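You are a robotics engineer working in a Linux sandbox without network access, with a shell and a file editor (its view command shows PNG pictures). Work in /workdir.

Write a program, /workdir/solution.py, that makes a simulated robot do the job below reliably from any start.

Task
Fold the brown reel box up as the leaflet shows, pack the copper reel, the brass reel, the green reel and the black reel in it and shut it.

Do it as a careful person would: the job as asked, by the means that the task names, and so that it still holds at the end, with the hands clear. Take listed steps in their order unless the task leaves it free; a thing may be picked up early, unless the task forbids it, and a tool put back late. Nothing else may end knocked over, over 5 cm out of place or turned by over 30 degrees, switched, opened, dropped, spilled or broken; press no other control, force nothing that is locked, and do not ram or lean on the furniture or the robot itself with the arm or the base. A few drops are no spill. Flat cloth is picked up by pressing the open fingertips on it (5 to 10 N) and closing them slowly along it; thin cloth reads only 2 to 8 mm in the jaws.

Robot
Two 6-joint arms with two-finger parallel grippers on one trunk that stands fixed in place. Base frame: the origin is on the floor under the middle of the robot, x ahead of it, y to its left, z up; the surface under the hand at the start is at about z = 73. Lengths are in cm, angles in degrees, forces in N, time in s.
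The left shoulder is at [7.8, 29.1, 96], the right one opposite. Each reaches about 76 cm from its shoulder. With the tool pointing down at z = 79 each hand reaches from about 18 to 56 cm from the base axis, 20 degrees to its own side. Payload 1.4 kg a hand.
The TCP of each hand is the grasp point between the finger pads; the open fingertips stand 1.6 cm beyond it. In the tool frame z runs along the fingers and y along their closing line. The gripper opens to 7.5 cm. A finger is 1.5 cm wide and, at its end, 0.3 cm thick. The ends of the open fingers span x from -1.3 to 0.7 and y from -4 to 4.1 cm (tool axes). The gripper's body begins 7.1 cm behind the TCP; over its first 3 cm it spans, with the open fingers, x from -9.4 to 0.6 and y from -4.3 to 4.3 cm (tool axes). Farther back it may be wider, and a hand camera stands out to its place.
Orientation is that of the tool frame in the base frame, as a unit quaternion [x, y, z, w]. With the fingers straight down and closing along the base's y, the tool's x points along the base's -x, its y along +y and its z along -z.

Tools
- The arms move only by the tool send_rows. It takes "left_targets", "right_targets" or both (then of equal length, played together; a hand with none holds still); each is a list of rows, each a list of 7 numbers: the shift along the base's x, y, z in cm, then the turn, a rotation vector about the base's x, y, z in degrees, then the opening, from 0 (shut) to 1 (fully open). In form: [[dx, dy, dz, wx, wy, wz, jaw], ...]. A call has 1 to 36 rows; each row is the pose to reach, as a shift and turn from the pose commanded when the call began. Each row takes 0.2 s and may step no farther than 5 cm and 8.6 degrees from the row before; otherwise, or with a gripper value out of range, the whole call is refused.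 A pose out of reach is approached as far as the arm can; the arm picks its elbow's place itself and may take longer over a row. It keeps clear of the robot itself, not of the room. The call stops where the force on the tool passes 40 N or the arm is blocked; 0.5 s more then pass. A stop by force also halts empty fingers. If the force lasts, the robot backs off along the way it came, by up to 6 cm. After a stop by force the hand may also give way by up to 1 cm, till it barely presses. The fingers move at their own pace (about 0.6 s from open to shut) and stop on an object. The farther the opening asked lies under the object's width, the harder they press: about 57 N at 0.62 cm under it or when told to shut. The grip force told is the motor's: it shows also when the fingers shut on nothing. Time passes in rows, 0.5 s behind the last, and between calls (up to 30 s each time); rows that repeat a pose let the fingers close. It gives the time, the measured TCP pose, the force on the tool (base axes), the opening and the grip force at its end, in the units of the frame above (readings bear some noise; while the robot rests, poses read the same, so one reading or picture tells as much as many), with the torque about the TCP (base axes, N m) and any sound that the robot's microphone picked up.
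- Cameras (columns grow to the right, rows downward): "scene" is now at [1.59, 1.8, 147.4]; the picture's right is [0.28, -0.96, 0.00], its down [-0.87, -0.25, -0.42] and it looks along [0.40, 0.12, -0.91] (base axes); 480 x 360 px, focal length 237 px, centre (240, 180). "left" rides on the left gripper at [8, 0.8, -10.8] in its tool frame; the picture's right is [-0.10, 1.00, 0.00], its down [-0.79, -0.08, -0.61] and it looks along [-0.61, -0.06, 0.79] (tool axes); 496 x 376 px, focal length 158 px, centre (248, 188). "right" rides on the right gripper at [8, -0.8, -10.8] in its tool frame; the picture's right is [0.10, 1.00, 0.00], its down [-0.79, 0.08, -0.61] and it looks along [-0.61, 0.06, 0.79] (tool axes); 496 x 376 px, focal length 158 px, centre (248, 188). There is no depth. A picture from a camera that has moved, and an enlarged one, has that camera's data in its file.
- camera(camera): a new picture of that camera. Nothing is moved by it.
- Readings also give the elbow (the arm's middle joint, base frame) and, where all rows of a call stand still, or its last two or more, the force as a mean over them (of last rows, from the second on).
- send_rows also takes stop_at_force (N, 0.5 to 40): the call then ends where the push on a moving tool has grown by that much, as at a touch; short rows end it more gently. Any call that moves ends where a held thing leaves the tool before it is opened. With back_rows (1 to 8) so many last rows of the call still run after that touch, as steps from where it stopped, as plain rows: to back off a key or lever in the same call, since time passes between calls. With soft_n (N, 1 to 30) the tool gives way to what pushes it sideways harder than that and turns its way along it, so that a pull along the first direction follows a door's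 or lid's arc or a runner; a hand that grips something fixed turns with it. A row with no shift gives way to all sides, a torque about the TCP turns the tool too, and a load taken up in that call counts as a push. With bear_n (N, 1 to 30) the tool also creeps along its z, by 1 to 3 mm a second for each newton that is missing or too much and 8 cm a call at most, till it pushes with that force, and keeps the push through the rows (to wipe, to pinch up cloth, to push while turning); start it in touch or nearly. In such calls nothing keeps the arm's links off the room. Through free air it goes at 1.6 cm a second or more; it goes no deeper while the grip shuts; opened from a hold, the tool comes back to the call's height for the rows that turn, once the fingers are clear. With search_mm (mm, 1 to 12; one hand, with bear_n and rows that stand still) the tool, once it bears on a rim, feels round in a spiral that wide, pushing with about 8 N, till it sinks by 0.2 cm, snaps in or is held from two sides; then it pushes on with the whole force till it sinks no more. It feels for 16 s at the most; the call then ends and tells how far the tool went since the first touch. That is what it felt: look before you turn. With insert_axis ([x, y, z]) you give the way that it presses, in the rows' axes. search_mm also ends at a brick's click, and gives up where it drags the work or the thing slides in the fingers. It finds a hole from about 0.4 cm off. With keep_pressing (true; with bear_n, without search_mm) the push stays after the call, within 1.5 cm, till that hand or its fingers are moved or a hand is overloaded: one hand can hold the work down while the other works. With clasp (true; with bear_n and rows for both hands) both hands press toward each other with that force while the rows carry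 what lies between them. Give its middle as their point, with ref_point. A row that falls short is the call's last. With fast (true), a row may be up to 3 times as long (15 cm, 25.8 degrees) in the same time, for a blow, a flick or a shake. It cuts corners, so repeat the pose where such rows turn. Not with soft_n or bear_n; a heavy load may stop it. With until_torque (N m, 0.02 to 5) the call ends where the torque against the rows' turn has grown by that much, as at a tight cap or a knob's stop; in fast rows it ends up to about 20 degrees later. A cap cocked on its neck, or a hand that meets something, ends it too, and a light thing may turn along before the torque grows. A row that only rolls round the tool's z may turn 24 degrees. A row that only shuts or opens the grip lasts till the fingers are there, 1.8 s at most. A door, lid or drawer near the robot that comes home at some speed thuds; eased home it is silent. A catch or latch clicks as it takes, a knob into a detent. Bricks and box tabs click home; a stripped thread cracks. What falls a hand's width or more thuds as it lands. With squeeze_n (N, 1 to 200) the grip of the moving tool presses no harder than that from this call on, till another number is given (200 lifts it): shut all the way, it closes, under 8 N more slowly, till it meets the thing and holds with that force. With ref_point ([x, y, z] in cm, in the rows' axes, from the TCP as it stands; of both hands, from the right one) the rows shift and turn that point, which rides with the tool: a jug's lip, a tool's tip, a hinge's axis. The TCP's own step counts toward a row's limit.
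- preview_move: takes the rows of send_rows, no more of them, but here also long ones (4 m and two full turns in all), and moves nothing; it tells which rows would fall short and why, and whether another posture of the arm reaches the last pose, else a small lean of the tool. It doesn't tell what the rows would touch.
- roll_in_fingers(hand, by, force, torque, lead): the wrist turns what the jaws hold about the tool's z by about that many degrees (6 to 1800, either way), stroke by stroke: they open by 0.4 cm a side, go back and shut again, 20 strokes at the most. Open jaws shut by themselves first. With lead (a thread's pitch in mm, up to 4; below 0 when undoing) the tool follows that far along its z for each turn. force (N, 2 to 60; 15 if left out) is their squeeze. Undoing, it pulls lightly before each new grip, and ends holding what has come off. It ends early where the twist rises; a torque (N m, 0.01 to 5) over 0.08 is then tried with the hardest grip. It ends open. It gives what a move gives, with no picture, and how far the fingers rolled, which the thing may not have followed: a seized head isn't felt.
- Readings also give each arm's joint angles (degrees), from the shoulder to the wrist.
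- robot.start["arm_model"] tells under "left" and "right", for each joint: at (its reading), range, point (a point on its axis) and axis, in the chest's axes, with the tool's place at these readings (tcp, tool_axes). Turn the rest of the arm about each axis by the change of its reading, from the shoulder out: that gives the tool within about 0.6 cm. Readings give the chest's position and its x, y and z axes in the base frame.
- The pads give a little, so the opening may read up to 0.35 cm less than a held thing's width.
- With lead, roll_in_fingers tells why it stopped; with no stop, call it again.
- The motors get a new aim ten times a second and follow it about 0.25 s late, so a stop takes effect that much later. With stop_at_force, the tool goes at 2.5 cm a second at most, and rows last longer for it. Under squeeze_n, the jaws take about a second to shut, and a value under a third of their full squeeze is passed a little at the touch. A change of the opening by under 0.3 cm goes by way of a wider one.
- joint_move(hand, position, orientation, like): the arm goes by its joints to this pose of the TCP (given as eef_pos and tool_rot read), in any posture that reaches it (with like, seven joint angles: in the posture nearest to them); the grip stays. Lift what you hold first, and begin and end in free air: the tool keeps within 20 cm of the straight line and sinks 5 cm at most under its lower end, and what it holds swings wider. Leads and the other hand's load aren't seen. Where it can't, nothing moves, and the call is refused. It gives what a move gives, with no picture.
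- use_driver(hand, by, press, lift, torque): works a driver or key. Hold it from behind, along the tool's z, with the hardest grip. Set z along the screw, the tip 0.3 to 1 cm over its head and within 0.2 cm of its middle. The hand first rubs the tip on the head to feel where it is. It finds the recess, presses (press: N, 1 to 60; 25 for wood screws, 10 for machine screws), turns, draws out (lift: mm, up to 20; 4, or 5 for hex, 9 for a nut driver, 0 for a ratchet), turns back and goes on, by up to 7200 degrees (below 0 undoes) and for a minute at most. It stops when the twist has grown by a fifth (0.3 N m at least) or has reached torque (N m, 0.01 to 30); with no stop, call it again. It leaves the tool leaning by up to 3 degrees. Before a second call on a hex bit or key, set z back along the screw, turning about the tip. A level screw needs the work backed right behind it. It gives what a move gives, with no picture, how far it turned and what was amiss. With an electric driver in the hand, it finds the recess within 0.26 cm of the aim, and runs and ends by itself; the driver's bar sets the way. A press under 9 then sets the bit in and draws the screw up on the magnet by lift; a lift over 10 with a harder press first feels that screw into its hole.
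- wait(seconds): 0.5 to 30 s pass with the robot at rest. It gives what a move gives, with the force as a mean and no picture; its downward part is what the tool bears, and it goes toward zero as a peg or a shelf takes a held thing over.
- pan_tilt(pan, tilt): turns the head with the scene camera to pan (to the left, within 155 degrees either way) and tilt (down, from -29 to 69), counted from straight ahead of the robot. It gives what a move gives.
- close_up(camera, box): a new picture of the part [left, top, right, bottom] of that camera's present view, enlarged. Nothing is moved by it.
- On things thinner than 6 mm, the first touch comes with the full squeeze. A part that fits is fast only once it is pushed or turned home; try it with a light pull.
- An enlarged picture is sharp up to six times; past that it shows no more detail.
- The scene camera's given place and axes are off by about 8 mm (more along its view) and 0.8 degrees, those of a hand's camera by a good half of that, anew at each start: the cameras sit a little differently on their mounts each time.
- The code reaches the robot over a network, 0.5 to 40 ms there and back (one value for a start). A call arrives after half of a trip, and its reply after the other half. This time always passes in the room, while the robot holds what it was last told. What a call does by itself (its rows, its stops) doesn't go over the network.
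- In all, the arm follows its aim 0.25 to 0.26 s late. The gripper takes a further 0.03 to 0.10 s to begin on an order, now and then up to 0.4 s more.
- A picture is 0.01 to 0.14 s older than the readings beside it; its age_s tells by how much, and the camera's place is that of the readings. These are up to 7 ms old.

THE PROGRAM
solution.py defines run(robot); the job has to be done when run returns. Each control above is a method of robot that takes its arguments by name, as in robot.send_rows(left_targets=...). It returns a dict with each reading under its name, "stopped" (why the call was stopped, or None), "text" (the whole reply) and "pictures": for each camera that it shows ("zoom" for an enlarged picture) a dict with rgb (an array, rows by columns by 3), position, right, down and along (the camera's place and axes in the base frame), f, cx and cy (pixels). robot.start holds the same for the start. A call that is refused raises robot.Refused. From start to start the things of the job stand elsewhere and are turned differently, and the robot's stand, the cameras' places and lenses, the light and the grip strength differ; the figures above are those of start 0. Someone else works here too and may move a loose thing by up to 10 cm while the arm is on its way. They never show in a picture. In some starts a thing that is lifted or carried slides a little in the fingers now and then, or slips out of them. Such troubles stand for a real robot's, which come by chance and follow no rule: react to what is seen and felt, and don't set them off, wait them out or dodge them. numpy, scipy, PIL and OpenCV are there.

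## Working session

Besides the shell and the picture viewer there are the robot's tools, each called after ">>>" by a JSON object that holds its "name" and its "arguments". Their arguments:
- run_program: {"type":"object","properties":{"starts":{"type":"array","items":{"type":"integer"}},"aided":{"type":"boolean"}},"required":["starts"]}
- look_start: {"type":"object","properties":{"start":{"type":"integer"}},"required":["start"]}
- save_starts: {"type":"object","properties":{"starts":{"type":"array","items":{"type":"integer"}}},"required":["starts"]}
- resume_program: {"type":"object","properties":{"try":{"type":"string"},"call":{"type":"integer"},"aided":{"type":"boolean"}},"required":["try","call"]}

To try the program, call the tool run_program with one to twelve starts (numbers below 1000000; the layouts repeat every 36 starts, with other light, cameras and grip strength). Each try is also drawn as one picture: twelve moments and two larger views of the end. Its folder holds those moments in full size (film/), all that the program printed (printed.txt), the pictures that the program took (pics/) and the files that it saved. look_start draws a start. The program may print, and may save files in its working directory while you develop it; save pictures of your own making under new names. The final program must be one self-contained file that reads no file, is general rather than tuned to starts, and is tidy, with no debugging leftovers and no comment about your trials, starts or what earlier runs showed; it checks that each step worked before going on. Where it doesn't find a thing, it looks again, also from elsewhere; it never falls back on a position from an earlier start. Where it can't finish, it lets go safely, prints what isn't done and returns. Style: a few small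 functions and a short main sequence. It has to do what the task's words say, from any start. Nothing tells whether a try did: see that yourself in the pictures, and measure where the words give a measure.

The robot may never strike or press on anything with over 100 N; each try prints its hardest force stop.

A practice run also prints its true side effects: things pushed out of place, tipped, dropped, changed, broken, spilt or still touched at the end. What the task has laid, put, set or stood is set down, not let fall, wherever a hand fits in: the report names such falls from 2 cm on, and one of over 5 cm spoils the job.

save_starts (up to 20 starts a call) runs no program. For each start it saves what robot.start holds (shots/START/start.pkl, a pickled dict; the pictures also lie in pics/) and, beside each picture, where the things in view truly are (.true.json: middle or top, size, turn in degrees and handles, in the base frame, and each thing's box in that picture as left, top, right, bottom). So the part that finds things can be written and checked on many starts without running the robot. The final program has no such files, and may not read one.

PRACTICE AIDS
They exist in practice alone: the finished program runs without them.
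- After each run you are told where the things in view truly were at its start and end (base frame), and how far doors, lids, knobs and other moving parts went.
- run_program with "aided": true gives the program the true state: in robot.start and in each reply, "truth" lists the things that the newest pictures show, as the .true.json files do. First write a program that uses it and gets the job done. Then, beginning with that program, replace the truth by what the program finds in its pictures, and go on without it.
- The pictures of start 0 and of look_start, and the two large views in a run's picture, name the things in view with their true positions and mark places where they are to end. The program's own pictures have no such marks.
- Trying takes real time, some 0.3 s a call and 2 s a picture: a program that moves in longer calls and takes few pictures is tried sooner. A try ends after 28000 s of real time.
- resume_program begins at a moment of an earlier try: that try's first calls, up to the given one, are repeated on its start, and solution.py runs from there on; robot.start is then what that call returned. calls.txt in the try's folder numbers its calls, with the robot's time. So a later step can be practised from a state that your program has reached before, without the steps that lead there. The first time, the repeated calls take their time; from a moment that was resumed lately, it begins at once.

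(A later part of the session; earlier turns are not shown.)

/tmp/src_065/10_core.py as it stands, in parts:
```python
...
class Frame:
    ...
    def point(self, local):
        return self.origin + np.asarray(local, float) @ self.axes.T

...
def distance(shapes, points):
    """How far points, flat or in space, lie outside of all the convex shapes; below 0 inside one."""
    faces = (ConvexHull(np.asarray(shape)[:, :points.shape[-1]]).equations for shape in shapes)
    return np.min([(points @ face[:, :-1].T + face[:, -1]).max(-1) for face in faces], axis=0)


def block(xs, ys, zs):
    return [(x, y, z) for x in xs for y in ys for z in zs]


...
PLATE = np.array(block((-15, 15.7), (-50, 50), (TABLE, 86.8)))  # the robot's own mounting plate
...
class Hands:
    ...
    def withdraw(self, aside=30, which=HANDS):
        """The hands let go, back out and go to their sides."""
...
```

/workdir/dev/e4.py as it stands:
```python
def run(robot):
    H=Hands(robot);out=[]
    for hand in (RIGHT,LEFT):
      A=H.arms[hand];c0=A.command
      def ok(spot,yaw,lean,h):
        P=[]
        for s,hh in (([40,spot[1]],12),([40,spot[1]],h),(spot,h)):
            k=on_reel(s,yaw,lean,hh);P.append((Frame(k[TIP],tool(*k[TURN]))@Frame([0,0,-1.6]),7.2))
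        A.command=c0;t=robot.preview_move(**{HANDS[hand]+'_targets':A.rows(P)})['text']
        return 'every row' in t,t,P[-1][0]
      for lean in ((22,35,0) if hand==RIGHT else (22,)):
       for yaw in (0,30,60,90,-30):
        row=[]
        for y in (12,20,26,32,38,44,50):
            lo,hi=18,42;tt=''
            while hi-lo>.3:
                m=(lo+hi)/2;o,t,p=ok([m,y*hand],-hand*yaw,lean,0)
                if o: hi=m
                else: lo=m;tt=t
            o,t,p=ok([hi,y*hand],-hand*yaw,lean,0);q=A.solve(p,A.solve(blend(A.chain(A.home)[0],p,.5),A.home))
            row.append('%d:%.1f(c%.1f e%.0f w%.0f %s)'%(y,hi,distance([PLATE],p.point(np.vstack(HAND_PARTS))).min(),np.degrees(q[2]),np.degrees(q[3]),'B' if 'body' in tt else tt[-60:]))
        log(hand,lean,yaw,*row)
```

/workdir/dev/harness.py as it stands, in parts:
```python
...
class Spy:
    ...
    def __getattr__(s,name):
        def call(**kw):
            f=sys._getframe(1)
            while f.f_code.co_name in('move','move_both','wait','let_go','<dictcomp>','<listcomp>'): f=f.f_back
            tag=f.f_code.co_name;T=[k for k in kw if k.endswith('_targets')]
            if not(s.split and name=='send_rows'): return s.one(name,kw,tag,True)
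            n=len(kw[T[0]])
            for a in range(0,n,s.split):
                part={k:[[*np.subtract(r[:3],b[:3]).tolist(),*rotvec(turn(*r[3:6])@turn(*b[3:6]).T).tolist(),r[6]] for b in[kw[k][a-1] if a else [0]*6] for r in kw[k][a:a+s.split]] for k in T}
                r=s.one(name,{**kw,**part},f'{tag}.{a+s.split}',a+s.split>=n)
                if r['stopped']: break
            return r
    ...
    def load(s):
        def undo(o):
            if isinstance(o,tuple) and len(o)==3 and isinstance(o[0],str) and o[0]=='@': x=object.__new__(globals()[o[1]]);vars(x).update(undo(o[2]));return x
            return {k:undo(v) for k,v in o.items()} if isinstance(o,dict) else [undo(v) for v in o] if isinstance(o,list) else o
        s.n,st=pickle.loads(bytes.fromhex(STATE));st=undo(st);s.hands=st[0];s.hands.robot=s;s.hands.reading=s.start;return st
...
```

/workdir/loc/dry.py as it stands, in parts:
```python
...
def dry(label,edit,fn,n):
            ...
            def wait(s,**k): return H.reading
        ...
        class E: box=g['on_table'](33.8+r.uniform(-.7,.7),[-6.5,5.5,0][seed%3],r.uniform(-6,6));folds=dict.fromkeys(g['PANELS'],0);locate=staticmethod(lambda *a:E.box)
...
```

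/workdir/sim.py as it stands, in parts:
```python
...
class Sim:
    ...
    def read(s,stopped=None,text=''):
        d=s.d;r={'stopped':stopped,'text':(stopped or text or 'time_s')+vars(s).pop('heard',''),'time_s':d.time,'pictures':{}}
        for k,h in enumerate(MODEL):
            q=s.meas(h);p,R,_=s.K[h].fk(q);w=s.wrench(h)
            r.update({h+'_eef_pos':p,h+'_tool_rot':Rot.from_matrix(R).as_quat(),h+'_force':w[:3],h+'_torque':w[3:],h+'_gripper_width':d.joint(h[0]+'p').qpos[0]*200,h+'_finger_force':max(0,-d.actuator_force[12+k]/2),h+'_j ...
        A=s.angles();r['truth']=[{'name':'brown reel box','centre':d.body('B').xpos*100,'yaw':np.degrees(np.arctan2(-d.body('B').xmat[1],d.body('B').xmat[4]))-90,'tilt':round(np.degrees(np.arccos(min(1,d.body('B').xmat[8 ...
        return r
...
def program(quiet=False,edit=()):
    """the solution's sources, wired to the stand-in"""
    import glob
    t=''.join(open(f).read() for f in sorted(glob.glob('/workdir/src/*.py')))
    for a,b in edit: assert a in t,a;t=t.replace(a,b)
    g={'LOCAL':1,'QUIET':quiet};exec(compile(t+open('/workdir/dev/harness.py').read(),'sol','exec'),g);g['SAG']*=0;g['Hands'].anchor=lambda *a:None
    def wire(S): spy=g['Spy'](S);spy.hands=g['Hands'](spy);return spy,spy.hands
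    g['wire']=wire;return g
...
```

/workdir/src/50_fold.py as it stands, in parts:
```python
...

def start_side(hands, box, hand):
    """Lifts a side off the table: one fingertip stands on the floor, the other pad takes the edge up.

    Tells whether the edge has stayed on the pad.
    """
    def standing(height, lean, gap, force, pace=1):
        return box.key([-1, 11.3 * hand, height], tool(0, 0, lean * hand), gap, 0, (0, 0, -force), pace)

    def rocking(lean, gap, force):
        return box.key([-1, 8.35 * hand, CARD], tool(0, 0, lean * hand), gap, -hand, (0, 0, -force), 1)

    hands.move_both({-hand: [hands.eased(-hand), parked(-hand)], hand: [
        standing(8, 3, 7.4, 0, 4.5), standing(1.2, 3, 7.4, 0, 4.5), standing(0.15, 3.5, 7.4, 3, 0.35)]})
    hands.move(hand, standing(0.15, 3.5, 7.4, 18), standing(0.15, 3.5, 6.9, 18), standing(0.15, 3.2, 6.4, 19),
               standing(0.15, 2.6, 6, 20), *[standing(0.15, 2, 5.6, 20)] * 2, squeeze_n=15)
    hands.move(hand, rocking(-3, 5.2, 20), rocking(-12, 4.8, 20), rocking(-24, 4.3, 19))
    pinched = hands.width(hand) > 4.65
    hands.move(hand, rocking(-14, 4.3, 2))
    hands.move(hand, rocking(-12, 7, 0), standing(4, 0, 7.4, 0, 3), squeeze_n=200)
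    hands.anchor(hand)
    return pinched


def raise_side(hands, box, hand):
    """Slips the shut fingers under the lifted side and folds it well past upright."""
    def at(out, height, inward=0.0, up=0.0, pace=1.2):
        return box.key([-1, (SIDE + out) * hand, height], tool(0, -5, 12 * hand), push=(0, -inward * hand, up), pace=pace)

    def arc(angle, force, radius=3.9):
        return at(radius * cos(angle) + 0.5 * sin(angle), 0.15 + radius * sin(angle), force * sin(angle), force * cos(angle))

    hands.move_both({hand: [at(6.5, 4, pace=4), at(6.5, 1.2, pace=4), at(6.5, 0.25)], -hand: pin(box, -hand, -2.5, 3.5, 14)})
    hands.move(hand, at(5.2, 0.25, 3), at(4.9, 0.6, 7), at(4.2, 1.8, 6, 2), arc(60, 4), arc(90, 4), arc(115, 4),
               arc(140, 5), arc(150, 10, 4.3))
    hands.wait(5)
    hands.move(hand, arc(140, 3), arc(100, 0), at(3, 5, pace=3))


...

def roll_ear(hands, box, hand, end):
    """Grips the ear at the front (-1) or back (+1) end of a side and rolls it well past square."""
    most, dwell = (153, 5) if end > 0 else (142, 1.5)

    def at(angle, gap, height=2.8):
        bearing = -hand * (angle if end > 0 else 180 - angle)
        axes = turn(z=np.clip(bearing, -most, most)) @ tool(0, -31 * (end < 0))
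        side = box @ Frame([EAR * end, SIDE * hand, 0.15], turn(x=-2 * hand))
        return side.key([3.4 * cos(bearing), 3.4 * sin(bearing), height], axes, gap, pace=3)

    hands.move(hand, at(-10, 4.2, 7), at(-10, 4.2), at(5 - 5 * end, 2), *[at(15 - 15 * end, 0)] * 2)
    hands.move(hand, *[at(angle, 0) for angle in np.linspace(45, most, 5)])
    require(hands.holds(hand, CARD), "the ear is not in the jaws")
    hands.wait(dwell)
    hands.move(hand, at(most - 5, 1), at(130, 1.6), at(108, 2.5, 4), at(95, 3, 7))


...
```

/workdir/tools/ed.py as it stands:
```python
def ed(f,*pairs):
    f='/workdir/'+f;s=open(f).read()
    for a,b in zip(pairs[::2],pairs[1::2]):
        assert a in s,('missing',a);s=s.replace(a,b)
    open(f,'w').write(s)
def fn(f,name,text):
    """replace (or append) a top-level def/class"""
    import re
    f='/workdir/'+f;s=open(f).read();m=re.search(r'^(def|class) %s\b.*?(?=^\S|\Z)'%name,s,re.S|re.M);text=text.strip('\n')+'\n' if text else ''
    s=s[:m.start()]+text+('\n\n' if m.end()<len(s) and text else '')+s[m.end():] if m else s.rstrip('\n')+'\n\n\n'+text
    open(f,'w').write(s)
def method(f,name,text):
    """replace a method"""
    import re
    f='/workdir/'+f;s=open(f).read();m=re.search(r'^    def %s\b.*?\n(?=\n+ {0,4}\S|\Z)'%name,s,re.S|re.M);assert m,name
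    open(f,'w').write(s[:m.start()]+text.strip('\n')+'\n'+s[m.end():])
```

```bash
cd /workdir; cat loc/dry.py; cat loc/d1.py; cat loc/full.py; cat loc/case.py
```

```text
# commands of strokes without physics, for guard probing:  dry(edits, fn, n) -> records
import sys;sys.path.insert(0,'/workdir');from sim import program
import numpy as np,pickle,copy
from scipy.spatial.transform import Rotation as Ro
def dry(label,edit,fn,n):
    g=program(True,edit);g['SAG']+=np.radians([0,.4,2.9,7,4,0]);g['require']=lambda *a:None;REC=[];turn=g['turn']
    for seed in range(n):
        r=np.random.default_rng(seed);start=pickle.load(open(f'/workdir/shots/{seed%36}/start.pkl','rb'))
        class Rb:
            Refused=KeyError
            def send_rows(s,**kw):
                f=sys._getframe(1)
                while f.f_code.co_name in('move','move_both','wait','let_go'): f=f.f_back
                out={};m=max(len(kw.get(k+'_targets',[])) for k in('left','right'));rd=dict(start,stopped=None,text='')
                for h,k in g['HANDS'].items():
                    A=H.arms[h];c=A.command;rows=np.array(kw.get(k+'_targets',[[0]*6+[np.clip(A.key[6]/7.5,0,1)]]*m));R0=turn(*rows[-1,3:6]).T@c.axes;p0=c.origin-rows[-1,:3];rows=np.r_[[[0]*6+[rows[0,6]]],rows]
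                    out[k]=np.array([np.r_[p0+w[:3],g['rotvec'](turn(*w[3:6])@R0@g['tool']().T),w[6]] for w in rows])
                    q=A.q-A.error(A.q);rd.update({k+'_joint angles':np.insert(np.degrees(q),2,0),k+'_eef_pos':c.origin,k+'_gripper_width':max(A.key[6],.9)})
                REC.append((seed,len(REC),label+f.f_code.co_name,out));return rd
            def wait(s,**k): return H.reading
        rb=Rb();rb.start=start;H=g['Hands'](rb)
        for A in H.arms.values(): A.calibrate(r.normal(0,[.4,.2,.4,3.1,1.6,1.8]),r.normal(0,.15,3))
        class E: box=g['on_table'](33.8+r.uniform(-.7,.7),[-6.5,5.5,0][seed%3],r.uniform(-6,6));folds=dict.fromkeys(g['PANELS'],0);locate=staticmethod(lambda *a:E.box)
        H.withdraw();fn(g,H,E)
    return REC
from dry import *
def front(g,H,E):
    g['tip_tray'](H,E.box);g['lift_front'](H,E.box);g['roll_front'](H,E.box);H.clicks=0;E.box=g['on_table'](34,np.clip(E.box.origin[1],-4.5,4))
    try: g['lock_front'](H,E)
    except g['Missed']: pass
one=('for hand in (RIGHT, RIGHT, LEFT, LEFT)','for hand in (RIGHT,)')
def var(v,lean): return [one,('[u, -2.5, height]',f'[u, -{v}, height]'),('tool(90, lean, -28)',f'tool(90, lean, -{lean})'),('2.5 * hand, height], tool(-90 * hand, 0, 28 * hand)',f'{v} * hand, height], tool(-90 * hand, 0, {lean} * hand)')]
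R=sum([dry(f'{v}/{l}:',var(v,l),front,12) for v,l in((2.5,28),(3.5,28),(2.5,34),(3.2,33))],[])
pickle.dump(R,open('/tmp/rec2.pkl','wb'))
# usage: full.py start [first last] [regex] -> /tmp/full.log ; full.py a:b -> summary over layouts
import sys;sys.path.insert(0,'/workdir');from mc import *
import time
REST=[{},{},dict(LS=83),dict(RS=83),dict(LF=76,LB=89),dict(RF=76,RB=89),dict(FW=90,WT=90,IW=90,BW=15),{},dict(BW=16,LID=6,FL=50),dict(LW=92),dict(RW=92),dict(BW=41,LID=9)]
def trial(g,start,first=0,last=99,seed=None,more={},box=None,reels={},tries=int(os.environ.get('TRIES',3))):
    seed=start if seed is None else seed;rest={k:v for r in REST[:first+1] for k,v in r.items()};rest.update(more);r=np.random.default_rng(seed)
    if first>1 and not box: box=(33.5 if first<8 else 31 if first<11 else 36,r.choice([-6,5,0]),r.normal(0,1));reels={**dict(copper=(30,-30),green=(42,-30),brass=(30,26),black=(42,26)),**{n:(box[0]+u,box[1]+v) for n,(u,v) in list(g['PLACES'].items())[:max(0,first-11)]},**reels}
    S=trial.S=Cam(start,seed,1,rest,box,reels)
    def prepare(spy,H,E):
        spy.split=int(os.environ.get('SPLIT',0))
        if first:
            E.box=spy.box();E.mounts['scene']=g['given_camera'](p:=S.camera('scene')['pictures']['scene']).inverse()@g['Frame'](p['position']+[.4,-.3,-.8],g['turn'](.3,-.4,.5)@g['given_camera'](p).axes)
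            N={**g['PN'],'top':'WT','inner':'IW',**{('ear',h,e):a+b for h,a in((1,'L'),(-1,'R')) for e,b in((1,'B'),(-1,'F'))}};E.folds.update({n:90 if first>5 and n[0] in("side","ear") else rest[k] for n,k in N.items() if k in rest});E.survey()
    ok=g['steps'](S,first,last,tries,prepare=prepare);return f"{start}:{'ok' if ok else 'FAIL'}{g['steps'].misses or ''}t{S.d.time:.0f}"
class Part:
    def __init__(s,*a,**k): s.a,s.k=a,k
    def __call__(s,g,start): return trial(g,start%36,*s.a,seed=start,**s.k)
if __name__=='__main__':
    a=sys.argv[1:];rng=[int(x) for x in a[1:3]]
    if ':' in a[0]:
        from mc import _one
        with mp.Pool(2) as p:
            for r in p.imap(_one,[(Part(*rng),eval(a[3]) if len(a)>3 else (),s) for s in range(*map(int,a[0].split(':')))]): print(r,end=' | ',flush=True)
    else:
        g=program();f=open('/tmp/full.log','w');g['log']=lambda *t:print(*t,file=f,flush=True);t=time.time();print(trial(g,int(a[0])%36,*rng,seed=int(a[0])),time.time()-t)
        if len(a)>3: trial.S.sheet(a[3],**eval('dict(%s)'%(a+[''])[4]))
# usage: case.py "trial kwargs" [regex [sheet kwargs]]
import sys;sys.path.insert(0,'/workdir');sys.path.insert(0,'/workdir/loc');from full import *
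R={n:tuple(np.array([36,-2])+[-v,u]) for n,(u,v) in {"copper": (-2.3, -4.2), "brass": (2.6, 4.2), "green": (2.6, -1.9), "black": (-2.3, 1.9)}.items()}
a=sys.argv[1:];g=program();f=open('/tmp/full.log','w');g['log']=lambda *t:print(*t,file=f,flush=True);print(eval('trial(g,%s)'%a[0]))
if len(a)>1: trial.S.sheet(a[1],**eval('dict(%s)'%(a+[''])[2]))
```

```bash
cd /workdir; cat > loc/d2.py <<'E'
from dry import *
import collections
D=collections.defaultdict(list)
def allof(g,H,E):
    if 'orig' not in g:
        g['orig']=g['Arm'].aim
        def aim(s,key):
            c=g['orig'](s,key);f=sys._getframe(1)
            while f.f_code.co_name in('move','move_both','wait','let_go','commands','<dictcomp>'): f=f.f_back
            D[f.f_code.co_name+s.name[0]].append([g['distance']([g['PLATE']],c.point(np.array(p))).min() for p in g['HAND_PARTS']]);return c
        g['Arm'].aim=aim
    for h in(1,-1):
        g['start_side'](H,E.box,h);g['raise_side'](H,E.box,h);H.withdraw()
        for e in(-1,1): g['roll_ear'](H,E.box,h,e)
        H.withdraw()
    g['tip_tray'](H,E.box);g['lift_front'](H,E.box);g['roll_front'](H,E.box)
import dry as d
src=open('loc/dry.py').read().replace("def wait(s,**k): return H.reading","def wait(s,**k): return H.reading\n            joint_move=wait");exec(src)
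dry('',[],allof,9)
for k,v in D.items():
    v=np.array(v);print(k,v.min(0).round(1),(v<1.0).mean(0).round(2))
E
python3 loc/d2.py
```

```text
start_sider [11.3 13.1  4.5] [0. 0. 0.]
start_sidel [11.7 13.6  4.5] [0. 0. 0.]
raise_sidel [11.8 12.7  2.7] [0. 0. 0.]
raise_sider [11.5 12.8  2.5] [0. 0. 0.]
withdrawl [11.3 12.5  3.1] [0. 0. 0.]
withdrawr [11.2 13.   2.9] [0. 0. 0.]
roll_earl [0.6 3.9 0.5] [0.02 0.   0.02]
roll_earr [0.5 4.  0.5] [0.02 0.   0.03]
tip_trayl [12.3 11.1  5. ] [0. 0. 0.]
tip_trayr [ 8.3 11.6  8.7] [0. 0. 0.]
lift_frontr [1.6 3.3 3.1] [0. 0. 0.]
lift_frontl [12.2  9.8  2.3] [0. 0. 0.]
roll_frontr [1.2 3.8 4.8] [0. 0. 0.]
roll_frontl [13.  10.9  3.8] [0. 0. 0.]
```

```bash
cd /workdir; cat > loc/g2.py <<'E'
import sys;sys.path.insert(0,'/workdir');from sim import program
import numpy as np,pickle,json,glob
new=[('distance([PLATE, *obstacles]','distance([PLATE + [1.7, 0, 0], *obstacles]')]
G=[program(True,[]),program(True,new)]
for s in range(36):
    st=pickle.load(open(f'shots/{s}/start.pkl','rb'));T={}
    for f in glob.glob(f'shots/{s}/pics/*.true.json'):
        j=json.load(open(f))
        for t in (j if isinstance(j,list) else j.get('things',[])): T[t['name']]=t
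    R={n:np.array(T[n+' reel']['centre'][:2]) for n in G[0]['TINTS'] if n+' reel' in T};out=[]
    for n,p in R.items():
        r=[]
        for g in G:
            class Rb: start=st
            H=g['Hands'](Rb)
            class E: reels=R;box=g['on_table'](36,0);folds=dict.fromkeys(g['PANELS'],0)
            r.append(g['grip_at'](H,1 if p[1]>0 else -1,p,22,g['obstacles_for'](E,n)))
        if r[0]!=r[1] or not r[0] or r[0][0]: out.append(f"{n[:2]}({p[0]:.0f},{p[1]:.0f}) {r[0] and int(r[0][0])}->{r[1] and int(r[1][0])}")
    print(s,len(R),*out,sep=' ; ')
E
python3 loc/g2.py
```

```text
0 ; 4 ; co(20,-12) None->None ; br(22,30) None->None ; gr(32,-16) 0->30
1 ; 4 ; co(28,-29) 60->60
2 ; 4 ; bl(30,13) -45->-60
3 ; 4 ; gr(31,-32) 30->45
4 ; 4 ; br(26,31) -60->-75 ; gr(28,-23) 60->60
5 ; 4 ; bl(65,14) None->None
6 ; 4 ; bl(29,30) -45->-60
7 ; 4 ; bl(29,24) -45->-60
8 ; 4 ; gr(68,-25) None->None
9 ; 4 ; co(32,-26) 0->30 ; bl(70,23) None->None
10 ; 4
11 ; 4 ; co(26,-40) 60->75 ; br(27,19) -60->-60
12 ; 4
13 ; 4 ; co(31,-38) 0->45 ; br(32,16) 0->-30
14 ; 4 ; co(26,-21) 75->90 ; br(31,19) 0->-45
15 ; 4 ; co(27,-14) 60->75 ; bl(26,29) -60->-75
16 ; 3
17 ; 4 ; br(31,26) -30->-45
18 ; 4 ; br(66,12) None->None ; gr(32,-37) 0->45
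19 ; 4 ; co(62,-15) None->None ; br(28,26) -45->-60
20 ; 4 ; co(30,-41) 30->45 ; br(27,12) -60->-75
21 ; 4 ; br(28,12) -60->-60
22 ; 4
23 ; 4 ; bl(31,22) -30->-45
24 ; 4
25 ; 4 ; br(33,19) 0->-30 ; gr(24,-29) 90->None
26 ; 4 ; bl(30,18) -45->-45
27 ; 4 ; br(31,24) 0->-45 ; gr(28,-18) 45->60
28 ; 4 ; co(26,-33) 60->75
29 ; 4 ; co(22,-33) None->None
30 ; 4 ; br(25,23) -75->-90 ; gr(29,-31) 45->60
31 ; 4 ; br(33,31) 0->-30
32 ; 4 ; co(28,-42) 60->60 ; br(30,17) -45->-60
33 ; 4
34 ; 4 ; br(64,23) None->None ; bl(33,20) 0->-30
35 ; 4
```

```bash
cd /workdir; PYTHONPATH=tools python3 -c "
from ed import *
ed('src/10_core.py','block((7, 10), (-2, 2), (-9.8, -12.8))','block((7, 10.5), (-1.8, 1.8), (-9.8, -12.8))')"; grep -n "10.5" src/10_core.py; python3 tools/mk2.py all
```

```text
118:              block((7, 10.5), (-1.8, 1.8), (-9.8, -12.8)) + [(-1, 0, -11)]]
```

>>> {"name": "run_program", "arguments": {"starts": [49,74,50,51,53,54,55,57], "aided": true}}

```text
start 49: the program ran to its end; ended at 299 s after 164 calls; force stops 0; side effects: none; picture: runs/067_start49/film.png
truly, at the start (base frame, cm): brown reel box middle [34.9, -4.5, 73.1], turned -83.0 degrees; copper reel middle [31.3, -38.3, 74.0], turned -14.0 degrees; brown reel box inside top [35.1, -4.5, 73.3], turned -83.0 degrees; brass reel middle [32.4, 15.5, 74.0], turned -79.0 degrees; green reel middle [46.7, -29.7, 74.0], turned 2.0 degrees; black reel middle [43.8, 14.9, 74.0], turned 82.0 degrees; brown reel box left side middle [33.4, 7.1, 73.1], turned to 0.0 degrees (shut 90.0, open 0.0); brown reel box left front ear middle [24.3, 6.0, 73.1], turned to -0.0 degrees (shut 90.0, open 0.0); brown reel box left back ear middle [42.5, 8.3, 73.1], turned to 0.0 degrees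 (shut 90.0, open 0.0); brown reel box right side middle [36.4, -16.1, 73.1], turned to 0.0 degrees (shut 90.0, open 0.0); brown reel box right front ear middle [27.2, -17.3, 73.1], turned to -0.0 degrees (shut 90.0, open 0.0); brown reel box front wall middle [25.8, -5.7, 73.1], turned to -0.0 degrees (shut 90.0, open 0.0); brown reel box back wall middle [44.1, -3.3, 73.1], turned to -0.0 degrees (shut 90.0, open 0.0); brown reel box right back ear middle [45.5, -15.0, 73.1], turned to 0.0 degrees (shut 90.0, open 0.0); brown reel box wall top middle [22.9, -6.0, 73.1], turned to -0.0 degrees (shut 90.0, open 0.0); brown reel box left lid wing middle [51.7, 8.3, 73.1], turned to 0.0 degrees (shut 90.0, open 0.0)
truly, at the end (base frame, cm): brown reel box middle [35.5, -2.5, 73.1], turned -96.0 degrees; copper reel middle [31.3, -38.3, 74.0], turned -14.0 degrees; brown reel box inside top [35.6, -2.5, 73.3], turned -96.0 degrees; brass reel middle [32.4, 15.5, 74.0], turned -79.0 degrees; green reel middle [46.7, -29.7, 74.0], turned 2.0 degrees; black reel middle [50.2, 20.0, 74.0], turned 81.0 degrees; brown reel box right side middle [34.4, -12.2, 75.7], turned to 77.8 degrees (shut 90.0, open 0.0); brown reel box right front ear middle [27.8, -8.6, 76.2], turned to 76.6 degrees (shut 90.0, open 0.0); slide block middle [43.0, -43.5, 73.8], turned 0.0 degrees; brown reel box right back ear middle [41.1, -10.1, 76.2], turned to 86.8 degrees (shut 90.0, open 0.0); brown reel box left front ear middle [28.8, 6.1, 76.6], turned to 63.3 degrees (shut 90.0, open 0.0); brown reel box left side middle [36.6, 7.6, 75.5], turned to 65.8 degrees (shut 90.0, open 0.0); brown reel box inner wall middle [25.4, -1.4, 79.7], turned to 33.4 degrees (shut 90.0, open 0.0); brown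 reel box right lid wing middle [51.9, -15.0, 76.4], turned to 0.5 degrees (shut 90.0, open 0.0); brown reel box left back ear middle [42.7, 4.3, 76.6], turned to 87.3 degrees (shut 90.0, open 0.0); brown reel box front wall middle [27.0, -1.6, 74.9], turned to 42.6 degrees (shut 90.0, open 0.0)
truly, parts that move: brown reel box left side turns from 90 (shut) to 0 (open) degrees: 0 at the start, 0 to 142 on the way, 65.8 at the end; brown reel box left front ear turns from 90 (shut) to 0 (open) degrees: -0 at the start, -15.7 to 140.7 on the way, 63.3 at the end; brown reel box left back ear turns from 90 (shut) to 0 (open) degrees: 0 at the start, -15.7 to 152.6 on the way, 87.3 at the end; brown reel box right side turns from 90 (shut) to 0 (open) degrees: 0 at the start, 0 to 144.7 on the way, 77.8 at the end; brown reel box right front ear turns from 90 (shut) to 0 (open) degrees: -0 at the start, -23.2 to 140.3 on the way, 76.6 at the end; brown reel box front wall turns from 90 (shut) to 0 (open) degrees: -0 at the start, -0 to 90.6 on the way, 42.6 at the end; brown reel box back wall turns from 90 (shut) to 0 (open) degrees: -0 at the start, -2.2 to 44.9 on the way, 16 at the end; brown reel box right back ear turns from 90 (shut) to 0 (open) degrees: 0 at the start, -23.2 to 152 on the way, 86.8 at the end
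False ['6:the front wall is not in the', '6:the box is not to be seen as', '6:the box is not to be seen as']

start 74: the program ran to its end; ended at 561 s after 291 calls; force stops 0; side effects: none; picture: runs/067_start74/film.png
truly, at the start (base frame, cm): brown reel box middle [40.5, -13.8, 73.1], turned -62.0 degrees; copper reel middle [37.1, -37.6, 74.0], turned 97.0 degrees; brown reel box inside top [40.6, -13.7, 73.3], turned -62.0 degrees; brass reel middle [40.4, 14.5, 74.0], turned 12.0 degrees; green reel middle [48.2, -37.4, 74.0], turned -89.0 degrees; black reel middle [29.8, 12.8, 74.0], turned -148.0 degrees; brown reel box left side middle [35.0, -3.5, 73.1], turned to 0.0 degrees (shut 90.0, open 0.0); brown reel box left front ear middle [26.8, -7.8, 73.1], turned to -0.0 degrees (shut 90.0, open 0.0); brown reel box left back ear middle [43.1, 0.8, 73.1], turned to 0.0 degrees (shut 90.0, open 0.0); brown reel box inner wall middle [27.3, -20.9, 73.1], turned to -0.0 degrees (shut 90.0, open 0.0); brown reel box wall top middle [29.8, -19.5, 73.1], turned to -0.0 degrees (shut 90.0, open 0.0); brown reel box front wall middle [32.3, -18.2, 73.1], turned to -0.0 degrees (shut 90.0, open 0.0); brown reel box right front ear middle [37.8, -28.5, 73.1], turned to -0.0 degrees (shut 90.0, open 0.0); brown reel box right side middle [46.0, -24.2, 73.1], turned to 0.0 degrees (shut 90.0, open 0.0); brown reel box left lid wing middle [51.6, 4.1, 73.1], turned to 0.0 degrees (shut 90.0, open 0.0); brown reel box back wall middle [48.6, -9.5, 73.1], turned to -0.0 degrees (shut 90.0, open 0.0)
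truly, at the end (base frame, cm): brown reel box middle [36.0, -2.9, 73.1], turned 7.0 degrees; black reel middle [34.3, -4.7, 74.3], turned -5.0 degrees; slide block middle [48.0, -48.5, 73.8], turned 0.0 degrees; wire guide middle [33.5, -72.5, 74.8], turned -90.0 degrees; clamp bar middle [26.5, -77.0, 73.6], turned 0.0 degrees; wire guide middle [33.5, -78.0, 74.8], turned -90.0 degrees; axle pin middle [34.4, -84.5, 76.3], turned -90.0 degrees; axle pin middle [38.2, -84.5, 76.3], turned -90.0 degrees; steel thumb nut middle [26.5, -85.5, 73.7], turned -90.0 degrees; axle pin middle [42.0, -84.5, 76.3], turned -90.0 degrees; pin rack middle [42.0, -84.5, 74.3], turned -90.0 degrees; axle pin middle [45.8, -84.5, 76.3], turned -90.0 degrees; axle pin middle [49.6, -84.5, 76.3], turned -90.0 degrees; brown reel box wall top middle [36.7, -9.2, 78.3], turned to 78.9 degrees (shut 90.0, open 0.0); brown reel box front wall middle [36.8, -9.6, 75.7], turned to 89.6 degrees (shut 90.0, open 0.0); brown reel box inner wall middle [36.7, -8.9, 75.9], turned to 101.0 degrees (shut 90.0, open 0.0)
truly, parts that move: brown reel box left side turns from 90 (shut) to 0 (open) degrees: 0 at the start, -0.1 to 145.5 on the way, 89.8 at the end; brown reel box left front ear turns from 90 (shut) to 0 (open) degrees: -0 at the start, -25.3 to 138.3 on the way, 89.6 at the end; brown reel box left back ear turns from 90 (shut) to 0 (open) degrees: 0 at the start, -25.3 to 152.8 on the way, 89.4 at the end; brown reel box inner wall turns from 90 (shut) to 0 (open) degrees: -0 at the start, -0 to 110.1 on the way, 101 at the end; brown reel box wall top turns from 90 (shut) to 0 (open) degrees: -0 at the start, -0 to 81.3 on the way, 78.9 at the end; brown reel box front wall turns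 from 90 (shut) to 0 (open) degrees: -0 at the start, -0 to 90.4 on the way, 89.6 at the end; brown reel box right front ear turns from 90 (shut) to 0 (open) degrees: -0 at the start, -14.2 to 138.3 on the way, 89.6 at the end; brown reel box right side turns from 90 (shut) to 0 (open) degrees: 0 at the start, 0 to 141.4 on the way, 88.7 at the end
True ['7:the panel is not in the jaws']

start 50: the program ran to its end; ended at 497 s after 255 calls; force stops 0; side effects: none; picture: runs/067_start50/film.png
truly, at the start (base frame, cm): brown reel box middle [33.9, -2.8, 73.1], turned -93.0 degrees; copper reel middle [25.5, -20.6, 74.0], turned -168.0 degrees; brown reel box inside top [34.1, -2.8, 73.3], turned -93.0 degrees; brass reel middle [31.4, 18.9, 74.0], turned -160.0 degrees; green reel middle [37.7, -21.8, 74.0], turned -170.0 degrees; black reel middle [49.8, 19.7, 74.0], turned -74.0 degrees; brown reel box right side middle [33.3, -14.5, 73.1], turned to 0.0 degrees (shut 90.0, open 0.0); brown reel box right back ear middle [42.5, -14.9, 73.1], turned to 0.0 degrees (shut 90.0, open 0.0); brown reel box right front ear middle [24.1, -14.0, 73.1], turned to -0.0 degrees (shut 90.0, open 0.0); brown reel box left side middle [34.5, 8.9, 73.1], turned to 0.0 degrees (shut 90.0, open 0.0); brown reel box left front ear middle [25.2, 9.4, 73.1], turned to -0.0 degrees (shut 90.0, open 0.0); brown reel box right lid wing middle [51.6, -14.3, 73.1], turned to 0.0 degrees (shut 90.0, open 0.0); brown reel box back wall middle [43.1, -3.3, 73.1], turned to -0.0 degrees (shut 90.0, open 0.0); brown reel box left back ear middle [43.6, 8.4, 73.1], turned to 0.0 degrees (shut 90.0, open 0.0); brown reel box front wall middle [24.7, -2.3, 73.1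], turned to -0.0 degrees (shut 90.0, open 0.0); brown reel box wall top middle [21.8, -2.2, 73.1], turned to -0.0 degrees (shut 90.0, open 0.0)
truly, at the end (base frame, cm): brown reel box middle [36.0, -2.2, 73.1], turned 8.0 degrees; brass reel middle [31.1, -0.1, 74.3], turned -32.0 degrees; black reel middle [34.2, -4.6, 74.3], turned 24.0 degrees; wire guide middle [33.5, -62.5, 74.8], turned -90.0 degrees; clamp bar middle [26.5, -67.0, 73.6], turned 0.0 degrees; wire guide middle [33.5, -68.0, 74.8], turned -90.0 degrees; slide block middle [48.0, -38.5, 73.8], turned 0.0 degrees; axle pin middle [34.4, -74.5, 76.3], turned -90.0 degrees; axle pin middle [38.2, -74.5, 76.3], turned -90.0 degrees; steel thumb nut middle [26.5, -75.5, 73.7], turned -90.0 degrees; axle pin middle [42.0, -74.5, 76.3], turned -90.0 degrees; pin rack middle [42.0, -74.5, 74.3], turned -90.0 degrees; axle pin middle [45.8, -74.5, 76.3], turned -90.0 degrees; axle pin middle [49.6, -74.5, 76.3], turned -90.0 degrees; grooved roller middle [33.0, -82.5, 73.7], turned -90.0 degrees; grooved roller middle [41.6, -82.5, 73.7], turned -90.0 degrees
truly, parts that move: brown reel box right side turns from 90 (shut) to 0 (open) degrees: 0 at the start, 0 to 146.9 on the way, 89.1 at the end; brown reel box right back ear turns from 90 (shut) to 0 (open) degrees: 0 at the start, -27.9 to 152.4 on the way, 91 at the end; brown reel box right front ear turns from 90 (shut) to 0 (open) degrees: -0 at the start, -27.9 to 138.6 on the way, 89.6 at the end; brown reel box left side turns from 90 (shut) to 0 (open) degrees: 0 at the start, 0 to 142.7 on the way, 88.6 at the end; brown reel box left front ear turns from 90 (shut) to 0 (open) degrees: -0 at the start, -17.8 to 140 on the way, 89.6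 at the end; brown reel box right lid wing turns from 90 (shut) to 0 (open) degrees: 0 at the start, 0 to 172 on the way, 97.8 at the end; brown reel box back wall turns from 90 (shut) to 0 (open) degrees: -0 at the start, -4.5 to 90.5 on the way, 89.3 at the end; brown reel box left back ear turns from 90 (shut) to 0 (open) degrees: 0 at the start, -17.8 to 153.1 on the way, 91 at the end
True []

start 51: the program ran to its end; ended at 514 s after 268 calls; force stops 0; side effects: none; picture: runs/067_start51/film.png
truly, at the start (base frame, cm): brown reel box middle [28.3, 7.5, 73.1], turned -73.0 degrees; copper reel middle [27.1, -14.3, 74.0], turned -152.0 degrees; brown reel box inside top [28.4, 7.6, 73.3], turned -73.0 degrees; brass reel middle [37.5, 31.3, 74.0], turned -28.0 degrees; green reel middle [45.1, -12.1, 74.0], turned -75.0 degrees; black reel middle [26.1, 29.4, 74.0], turned -52.0 degrees; brown reel box left back ear middle [33.6, 21.4, 73.1], turned to 0.0 degrees (shut 90.0, open 0.0); brown reel box left side middle [24.8, 18.7, 73.1], turned to 0.0 degrees (shut 90.0, open 0.0); brown reel box right front ear middle [22.8, -6.4, 73.1], turned to -0.0 degrees (shut 90.0, open 0.0); brown reel box right side middle [31.7, -3.7, 73.1], turned to 0.0 degrees (shut 90.0, open 0.0); brown reel box left lid wing middle [42.6, 23.0, 73.1], turned to 0.0 degrees (shut 90.0, open 0.0); brown reel box front wall middle [19.4, 4.8, 73.1], turned to -0.0 degrees (shut 90.0, open 0.0); brown reel box right back ear middle [40.5, -1.0, 73.1], turned to 0.0 degrees (shut 90.0, open 0.0); brown reel box wall top middle [16.7, 4.0, 73.1], turned to -0.0 degrees (shut 90.0, open 0.0); brown reel box left front ear middle [16.0, 16.0,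 73.1], turned to -0.0 degrees (shut 90.0, open 0.0); brown reel box inner wall middle [14.0, 3.1, 73.1], turned to -0.0 degrees (shut 90.0, open 0.0)
truly, at the end (base frame, cm): copper reel middle [41.1, -3.4, 74.3], turned -114.0 degrees; brown reel box inside top [36.1, -1.7, 73.3], turned 7.0 degrees; green reel middle [38.1, 1.3, 74.3], turned 22.0 degrees; black reel middle [33.8, -4.8, 74.3], turned 106.0 degrees; wire guide middle [28.5, -52.5, 74.8], turned -90.0 degrees; wire guide middle [28.5, -58.0, 74.8], turned -90.0 degrees; clamp bar middle [21.5, -57.0, 73.6], turned 0.0 degrees; axle pin middle [29.4, -64.5, 76.3], turned -90.0 degrees; axle pin middle [33.2, -64.5, 76.3], turned -90.0 degrees; axle pin middle [37.0, -64.5, 76.3], turned -90.0 degrees; pin rack middle [37.0, -64.5, 74.3], turned -90.0 degrees; axle pin middle [40.8, -64.5, 76.3], turned -90.0 degrees; steel thumb nut middle [21.5, -65.5, 73.7], turned -90.0 degrees; grooved roller middle [28.0, -72.5, 73.7], turned -90.0 degrees; grooved roller middle [36.6, -72.5, 73.7], turned -90.0 degrees; slide block middle [43.0, -28.5, 73.8], turned 0.0 degrees
truly, parts that move: brown reel box left back ear turns from 90 (shut) to 0 (open) degrees: 0 at the start, -19.8 to 152.6 on the way, 90.3 at the end; brown reel box left side turns from 90 (shut) to 0 (open) degrees: 0 at the start, 0 to 143.4 on the way, 88.9 at the end; brown reel box right front ear turns from 90 (shut) to 0 (open) degrees: -0 at the start, -27.9 to 140.7 on the way, 89.6 at the end; brown reel box right side turns from 90 (shut) to 0 (open) degrees: 0 at the start, 0 to 146.9 on the way, 89.2 at the end; brown reel box left lid wing turns from 90 (shut) to 0 (open) degrees: 0 at the start, 0 to 172 on the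 way, 96.3 at the end; brown reel box front wall turns from 90 (shut) to 0 (open) degrees: -0 at the start, -0 to 90.3 on the way, 89.6 at the end; brown reel box right back ear turns from 90 (shut) to 0 (open) degrees: 0 at the start, -27.9 to 152.5 on the way, 89.6 at the end; brown reel box wall top turns from 90 (shut) to 0 (open) degrees: -0 at the start, -0.9 to 81.4 on the way, 78.1 at the end
True []

start 53: the program ran to its end; ended at 475 s after 238 calls; force stops 0; side effects: none; picture: runs/067_start53/film.png
truly, at the start (base frame, cm): brown reel box middle [43.4, 1.1, 73.1], turned -73.0 degrees; copper reel middle [37.8, -28.1, 74.0], turned 142.0 degrees; brown reel box inside top [43.5, 1.2, 73.3], turned -73.0 degrees; brass reel middle [30.9, 26.4, 74.0], turned 105.0 degrees; green reel middle [60.7, -19.7, 74.0], turned 101.0 degrees; black reel middle [40.0, 22.5, 74.0], turned 173.0 degrees; brown reel box left side middle [40.0, 12.3, 73.1], turned to 0.0 degrees (shut 90.0, open 0.0); brown reel box right front ear middle [37.9, -12.8, 73.1], turned to -0.0 degrees (shut 90.0, open 0.0); brown reel box inner wall middle [29.1, -3.2, 73.1], turned to -0.0 degrees (shut 90.0, open 0.0); brown reel box wall top middle [31.8, -2.4, 73.1], turned to -0.0 degrees (shut 90.0, open 0.0); brown reel box left front ear middle [31.2, 9.7, 73.1], turned to -0.0 degrees (shut 90.0, open 0.0); brown reel box front wall middle [34.5, -1.5, 73.1], turned to -0.0 degrees (shut 90.0, open 0.0); brown reel box left back ear middle [48.8, 15.0, 73.1], turned to 0.0 degrees (shut 90.0, open 0.0); brown reel box right side middle [46.8, -10.1, 73.1], turned to 0.0 degrees (shut 90.0, open 0.0); brown reel box back wall middle [52.2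, 3.8, 73.1], turned to -0.0 degrees (shut 90.0, open 0.0); brown reel box left lid wing middle [57.8, 16.5, 73.1], turned to 0.0 degrees (shut 90.0, open 0.0)
truly, at the end (base frame, cm): brown reel box middle [36.2, -2.4, 73.1], turned 8.0 degrees; copper reel middle [41.1, -3.6, 74.3], turned -120.0 degrees; brass reel middle [31.3, -0.2, 74.3], turned -127.0 degrees; green reel middle [37.9, 1.0, 74.3], turned -160.0 degrees; black reel middle [34.1, -4.7, 74.3], turned -89.0 degrees; wire guide middle [38.5, -57.5, 74.8], turned -90.0 degrees; clamp bar middle [31.5, -62.0, 73.6], turned 0.0 degrees; wire guide middle [38.5, -63.0, 74.8], turned -90.0 degrees; axle pin middle [39.4, -69.5, 76.3], turned -90.0 degrees; steel thumb nut middle [31.5, -70.5, 73.7], turned -90.0 degrees; axle pin middle [43.2, -69.5, 76.3], turned -90.0 degrees; axle pin middle [47.0, -69.5, 76.3], turned -90.0 degrees; pin rack middle [47.0, -69.5, 74.3], turned -90.0 degrees; grooved roller middle [38.0, -77.5, 73.7], turned -90.0 degrees; slide block middle [53.0, -33.5, 73.8], turned 0.0 degrees; grooved roller middle [46.6, -77.5, 73.7], turned -90.0 degrees
truly, parts that move: brown reel box left side turns from 90 (shut) to 0 (open) degrees: 0 at the start, 0 to 141.4 on the way, 89 at the end; brown reel box right front ear turns from 90 (shut) to 0 (open) degrees: -0 at the start, -27.9 to 141.9 on the way, 89.6 at the end; brown reel box inner wall turns from 90 (shut) to 0 (open) degrees: -0 at the start, -0 to 109.8 on the way, 100.9 at the end; brown reel box wall top turns from 90 (shut) to 0 (open) degrees: -0 at the start, -0 to 81.7 on the way, 78.1 at the end; brown reel box left front ear turns from 90 (shut) to 0 (open) degrees: -0 at the start, -14.2 to 138.8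 on the way, 89.6 at the end; brown reel box front wall turns from 90 (shut) to 0 (open) degrees: -0 at the start, -0 to 90.3 on the way, 89.5 at the end; brown reel box left back ear turns from 90 (shut) to 0 (open) degrees: 0 at the start, -14.2 to 152.2 on the way, 89.7 at the end; brown reel box right side turns from 90 (shut) to 0 (open) degrees: 0 at the start, 0 to 146.8 on the way, 89.3 at the end
True []

start 54: the program ran to its end; ended at 547 s after 281 calls; force stops 0; side effects: none; picture: runs/067_start54/film.png
truly, at the start (base frame, cm): brown reel box middle [46.5, -13.1, 73.1], turned -95.0 degrees; copper reel middle [58.7, -30.1, 74.0], turned -158.0 degrees; brown reel box inside top [46.7, -13.2, 73.3], turned -95.0 degrees; brass reel middle [66.3, 11.6, 74.0], turned -110.0 degrees; green reel middle [31.8, -37.1, 74.0], turned 86.0 degrees; black reel middle [46.5, 11.7, 74.0], turned 93.0 degrees; brown reel box right front ear middle [36.2, -23.9, 73.1], turned to -0.0 degrees (shut 90.0, open 0.0); brown reel box inner wall middle [31.6, -11.7, 73.1], turned to -0.0 degrees (shut 90.0, open 0.0); brown reel box wall top middle [34.5, -12.0, 73.1], turned to -0.0 degrees (shut 90.0, open 0.0); brown reel box front wall middle [37.3, -12.3, 73.1], turned to -0.0 degrees (shut 90.0, open 0.0); brown reel box right side middle [45.4, -24.8, 73.1], turned to 0.0 degrees (shut 90.0, open 0.0); brown reel box right back ear middle [54.5, -25.7, 73.1], turned to 0.0 degrees (shut 90.0, open 0.0); brown reel box left front ear middle [38.4, -0.6, 73.1], turned to -0.0 degrees (shut 90.0, open 0.0); brown reel box back wall middle [55.7, -14.0, 73.1], turned to -0.0 degrees (shut 90.0, open 0.0); brown reel box left side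 middle [47.6, -1.5, 73.1], turned to 0.0 degrees (shut 90.0, open 0.0); brown reel box right lid wing middle [63.7, -25.4, 73.1], turned to 0.0 degrees (shut 90.0, open 0.0)
truly, at the end (base frame, cm): brown reel box middle [36.0, -2.5, 73.1], turned 9.0 degrees; green reel middle [37.9, 0.8, 74.3], turned -177.0 degrees; black reel middle [34.0, -4.7, 74.3], turned -90.0 degrees; wire guide middle [43.5, -72.5, 74.8], turned -90.0 degrees; clamp bar middle [36.5, -77.0, 73.6], turned 0.0 degrees; slide block middle [58.0, -48.5, 73.8], turned 0.0 degrees; wire guide middle [43.5, -78.0, 74.8], turned -90.0 degrees; steel thumb nut middle [36.5, -85.5, 73.7], turned -90.0 degrees; axle pin middle [44.4, -84.5, 76.3], turned -90.0 degrees; axle pin middle [48.2, -84.5, 76.3], turned -90.0 degrees; brown reel box wall top middle [37.0, -8.7, 78.3], turned to 75.9 degrees (shut 90.0, open 0.0); axle pin middle [52.0, -84.5, 76.3], turned -90.0 degrees
truly, parts that move: brown reel box right front ear turns from 90 (shut) to 0 (open) degrees: -0 at the start, -27.9 to 135.9 on the way, 89.6 at the end; brown reel box inner wall turns from 90 (shut) to 0 (open) degrees: -0 at the start, -0 to 110.7 on the way, 103.1 at the end; brown reel box wall top turns from 90 (shut) to 0 (open) degrees: -0 at the start, -0 to 80.3 on the way, 75.9 at the end; brown reel box front wall turns from 90 (shut) to 0 (open) degrees: -0 at the start, -0 to 90.4 on the way, 89.6 at the end; brown reel box right side turns from 90 (shut) to 0 (open) degrees: 0 at the start, 0 to 146.3 on the way, 89 at the end; brown reel box right back ear turns from 90 (shut) to 0 (open) degrees: 0 at the start, -27.9 to 152.7 on the way, 89.7 at the end; brown reel box left front ear turns from 90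 (shut) to 0 (open) degrees: -0 at the start, -20.9 to 141.9 on the way, 89.6 at the end; brown reel box back wall turns from 90 (shut) to 0 (open) degrees: -0 at the start, -4.5 to 90.5 on the way, 90.1 at the end
True ['5:the front wall has not come ']

start 55: the program ran to its end; ended at 486 s after 254 calls; force stops 0; side effects: none; picture: runs/067_start55/film.png
truly, at the start (base frame, cm): brown reel box middle [37.8, -0.4, 73.1], turned -76.0 degrees; copper reel middle [62.3, -14.9, 74.0], turned 14.0 degrees; brown reel box inside top [37.9, -0.3, 73.3], turned -76.0 degrees; brass reel middle [28.5, 25.5, 74.0], turned -179.0 degrees; green reel middle [48.1, -18.9, 74.0], turned -169.0 degrees; black reel middle [60.6, 24.1, 74.0], turned 5.0 degrees; brown reel box right side middle [40.5, -11.8, 73.1], turned to 0.0 degrees (shut 90.0, open 0.0); brown reel box right front ear middle [31.5, -13.9, 73.1], turned to -0.0 degrees (shut 90.0, open 0.0); brown reel box left side middle [35.0, 11.0, 73.1], turned to 0.0 degrees (shut 90.0, open 0.0); brown reel box left back ear middle [43.9, 13.1, 73.1], turned to 0.0 degrees (shut 90.0, open 0.0); brown reel box left front ear middle [26.0, 8.8, 73.1], turned to -0.0 degrees (shut 90.0, open 0.0); brown reel box right back ear middle [49.5, -9.6, 73.1], turned to 0.0 degrees (shut 90.0, open 0.0); brown reel box front wall middle [28.8, -2.6, 73.1], turned to -0.0 degrees (shut 90.0, open 0.0); brown reel box wall top middle [26.0, -3.2, 73.1], turned to -0.0 degrees (shut 90.0, open 0.0); brown reel box inner wall middle [23.2, -3.9, 73.1], turned to -0.0 degrees (shut 90.0, open 0.0); brown reel box left lid wing middle [53.0, 14.2, 73.1], turned to 0.0 degrees (shut 90.0, open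 0.0)
truly, at the end (base frame, cm): brown reel box middle [36.1, -2.6, 73.1], turned 7.0 degrees; black reel middle [33.9, -5.0, 74.3], turned 103.0 degrees; wire guide middle [33.5, -57.5, 74.8], turned -90.0 degrees; wire guide middle [33.5, -63.0, 74.8], turned -90.0 degrees; clamp bar middle [26.5, -62.0, 73.6], turned 0.0 degrees; axle pin middle [34.4, -69.5, 76.3], turned -90.0 degrees; axle pin middle [38.2, -69.5, 76.3], turned -90.0 degrees; steel thumb nut middle [26.5, -70.5, 73.7], turned -90.0 degrees; axle pin middle [42.0, -69.5, 76.3], turned -90.0 degrees; pin rack middle [42.0, -69.5, 74.3], turned -90.0 degrees; axle pin middle [45.8, -69.5, 76.3], turned -90.0 degrees; slide block middle [48.0, -33.5, 73.8], turned 0.0 degrees; axle pin middle [49.6, -69.5, 76.3], turned -90.0 degrees; grooved roller middle [33.0, -77.5, 73.7], turned -90.0 degrees; grooved roller middle [41.6, -77.5, 73.7], turned -90.0 degrees; grooved roller middle [50.2, -77.5, 73.7], turned -90.0 degrees
truly, parts that move: brown reel box right side turns from 90 (shut) to 0 (open) degrees: 0 at the start, 0 to 142.4 on the way, 88.6 at the end; brown reel box right front ear turns from 90 (shut) to 0 (open) degrees: -0 at the start, -16.9 to 140.6 on the way, 89.6 at the end; brown reel box left side turns from 90 (shut) to 0 (open) degrees: 0 at the start, 0 to 141.6 on the way, 88.7 at the end; brown reel box left back ear turns from 90 (shut) to 0 (open) degrees: 0 at the start, -14.5 to 152.6 on the way, 89.6 at the end; brown reel box left front ear turns from 90 (shut) to 0 (open) degrees: -0 at the start, -14.6 to 139.6 on the way, 89.6 at the end; brown reel box right back ear turns from 90 (shut) to 0 (open) degrees: 0 at the start, -16.9 to 152.8 on the way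, 89.6 at the end; brown reel box front wall turns from 90 (shut) to 0 (open) degrees: -0 at the start, -0 to 90.3 on the way, 89.5 at the end; brown reel box wall top turns from 90 (shut) to 0 (open) degrees: -0 at the start, -0.1 to 81.1 on the way, 78.1 at the end
True []

start 57: the program ran to its end; ended at 491 s after 254 calls; force stops 0; side effects: none; picture: runs/067_start57/film.png
truly, at the start (base frame, cm): brown reel box middle [34.9, -12.4, 73.1], turned -77.0 degrees; copper reel middle [38.1, -29.6, 74.0], turned 135.0 degrees; brown reel box inside top [35.0, -12.4, 73.3], turned -77.0 degrees; brass reel middle [28.0, 12.0, 74.0], turned 171.0 degrees; green reel middle [54.1, -27.1, 74.0], turned 130.0 degrees; black reel middle [54.1, 13.2, 74.0], turned 40.0 degrees; brown reel box right front ear middle [28.5, -25.9, 73.1], turned to -0.0 degrees (shut 90.0, open 0.0); brown reel box right side middle [37.5, -23.8, 73.1], turned to 0.0 degrees (shut 90.0, open 0.0); brown reel box front wall middle [25.9, -14.5, 73.1], turned to -0.0 degrees (shut 90.0, open 0.0); brown reel box wall top middle [23.1, -15.2, 73.1], turned to -0.0 degrees (shut 90.0, open 0.0); brown reel box inner wall middle [20.3, -15.9, 73.1], turned to -0.0 degrees (shut 90.0, open 0.0); brown reel box right back ear middle [46.5, -21.7, 73.1], turned to 0.0 degrees (shut 90.0, open 0.0); brown reel box back wall middle [43.8, -10.3, 73.1], turned to -0.0 degrees (shut 90.0, open 0.0); brown reel box left front ear middle [23.2, -3.2, 73.1], turned to -0.0 degrees (shut 90.0, open 0.0); brown reel box left side middle [32.2, -1.0, 73.1], turned to 0.0 degrees (shut 90.0, open 0.0); brown reel box right lid wing middle [55.0, -18.5, 73.1], turned to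 0.0 degrees (shut 90.0, open 0.0)
truly, at the end (base frame, cm): brown reel box middle [36.1, -2.8, 73.1], turned 8.0 degrees; black reel middle [34.2, -5.4, 74.3], turned 137.0 degrees; wire guide middle [33.5, -67.5, 74.8], turned -90.0 degrees; slide block middle [48.0, -43.5, 73.8], turned 0.0 degrees; clamp bar middle [26.5, -72.0, 73.6], turned 0.0 degrees; wire guide middle [33.5, -73.0, 74.8], turned -90.0 degrees; axle pin middle [34.4, -79.5, 76.3], turned -90.0 degrees; axle pin middle [38.2, -79.5, 76.3], turned -90.0 degrees; steel thumb nut middle [26.5, -80.5, 73.7], turned -90.0 degrees; axle pin middle [42.0, -79.5, 76.3], turned -90.0 degrees; pin rack middle [42.0, -79.5, 74.3], turned -90.0 degrees; axle pin middle [45.8, -79.5, 76.3], turned -90.0 degrees; axle pin middle [49.6, -79.5, 76.3], turned -90.0 degrees; grooved roller middle [33.0, -87.5, 73.7], turned -90.0 degrees; grooved roller middle [41.6, -87.5, 73.7], turned -90.0 degrees; brown reel box wall top middle [37.0, -9.1, 78.3], turned to 77.4 degrees (shut 90.0, open 0.0)
truly, parts that move: brown reel box right front ear turns from 90 (shut) to 0 (open) degrees: -0 at the start, -11.7 to 138.7 on the way, 89.6 at the end; brown reel box right side turns from 90 (shut) to 0 (open) degrees: 0 at the start, 0 to 140.2 on the way, 88.6 at the end; brown reel box front wall turns from 90 (shut) to 0 (open) degrees: -0 at the start, -0 to 90.3 on the way, 89.6 at the end; brown reel box wall top turns from 90 (shut) to 0 (open) degrees: -0 at the start, -0 to 81.2 on the way, 77.4 at the end; brown reel box inner wall turns from 90 (shut) to 0 (open) degrees: -0 at the start, -0 to 110.3 on the way, 101.6 at the end; brown reel box right back ear turns from 90 (shut) to 0 (open) degrees: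 0 at the start, -11.7 to 152 on the way, 89.6 at the end; brown reel box back wall turns from 90 (shut) to 0 (open) degrees: -0 at the start, -3 to 90.5 on the way, 89.8 at the end; brown reel box left front ear turns from 90 (shut) to 0 (open) degrees: -0 at the start, -12 to 137.6 on the way, 89.6 at the end
True []
```

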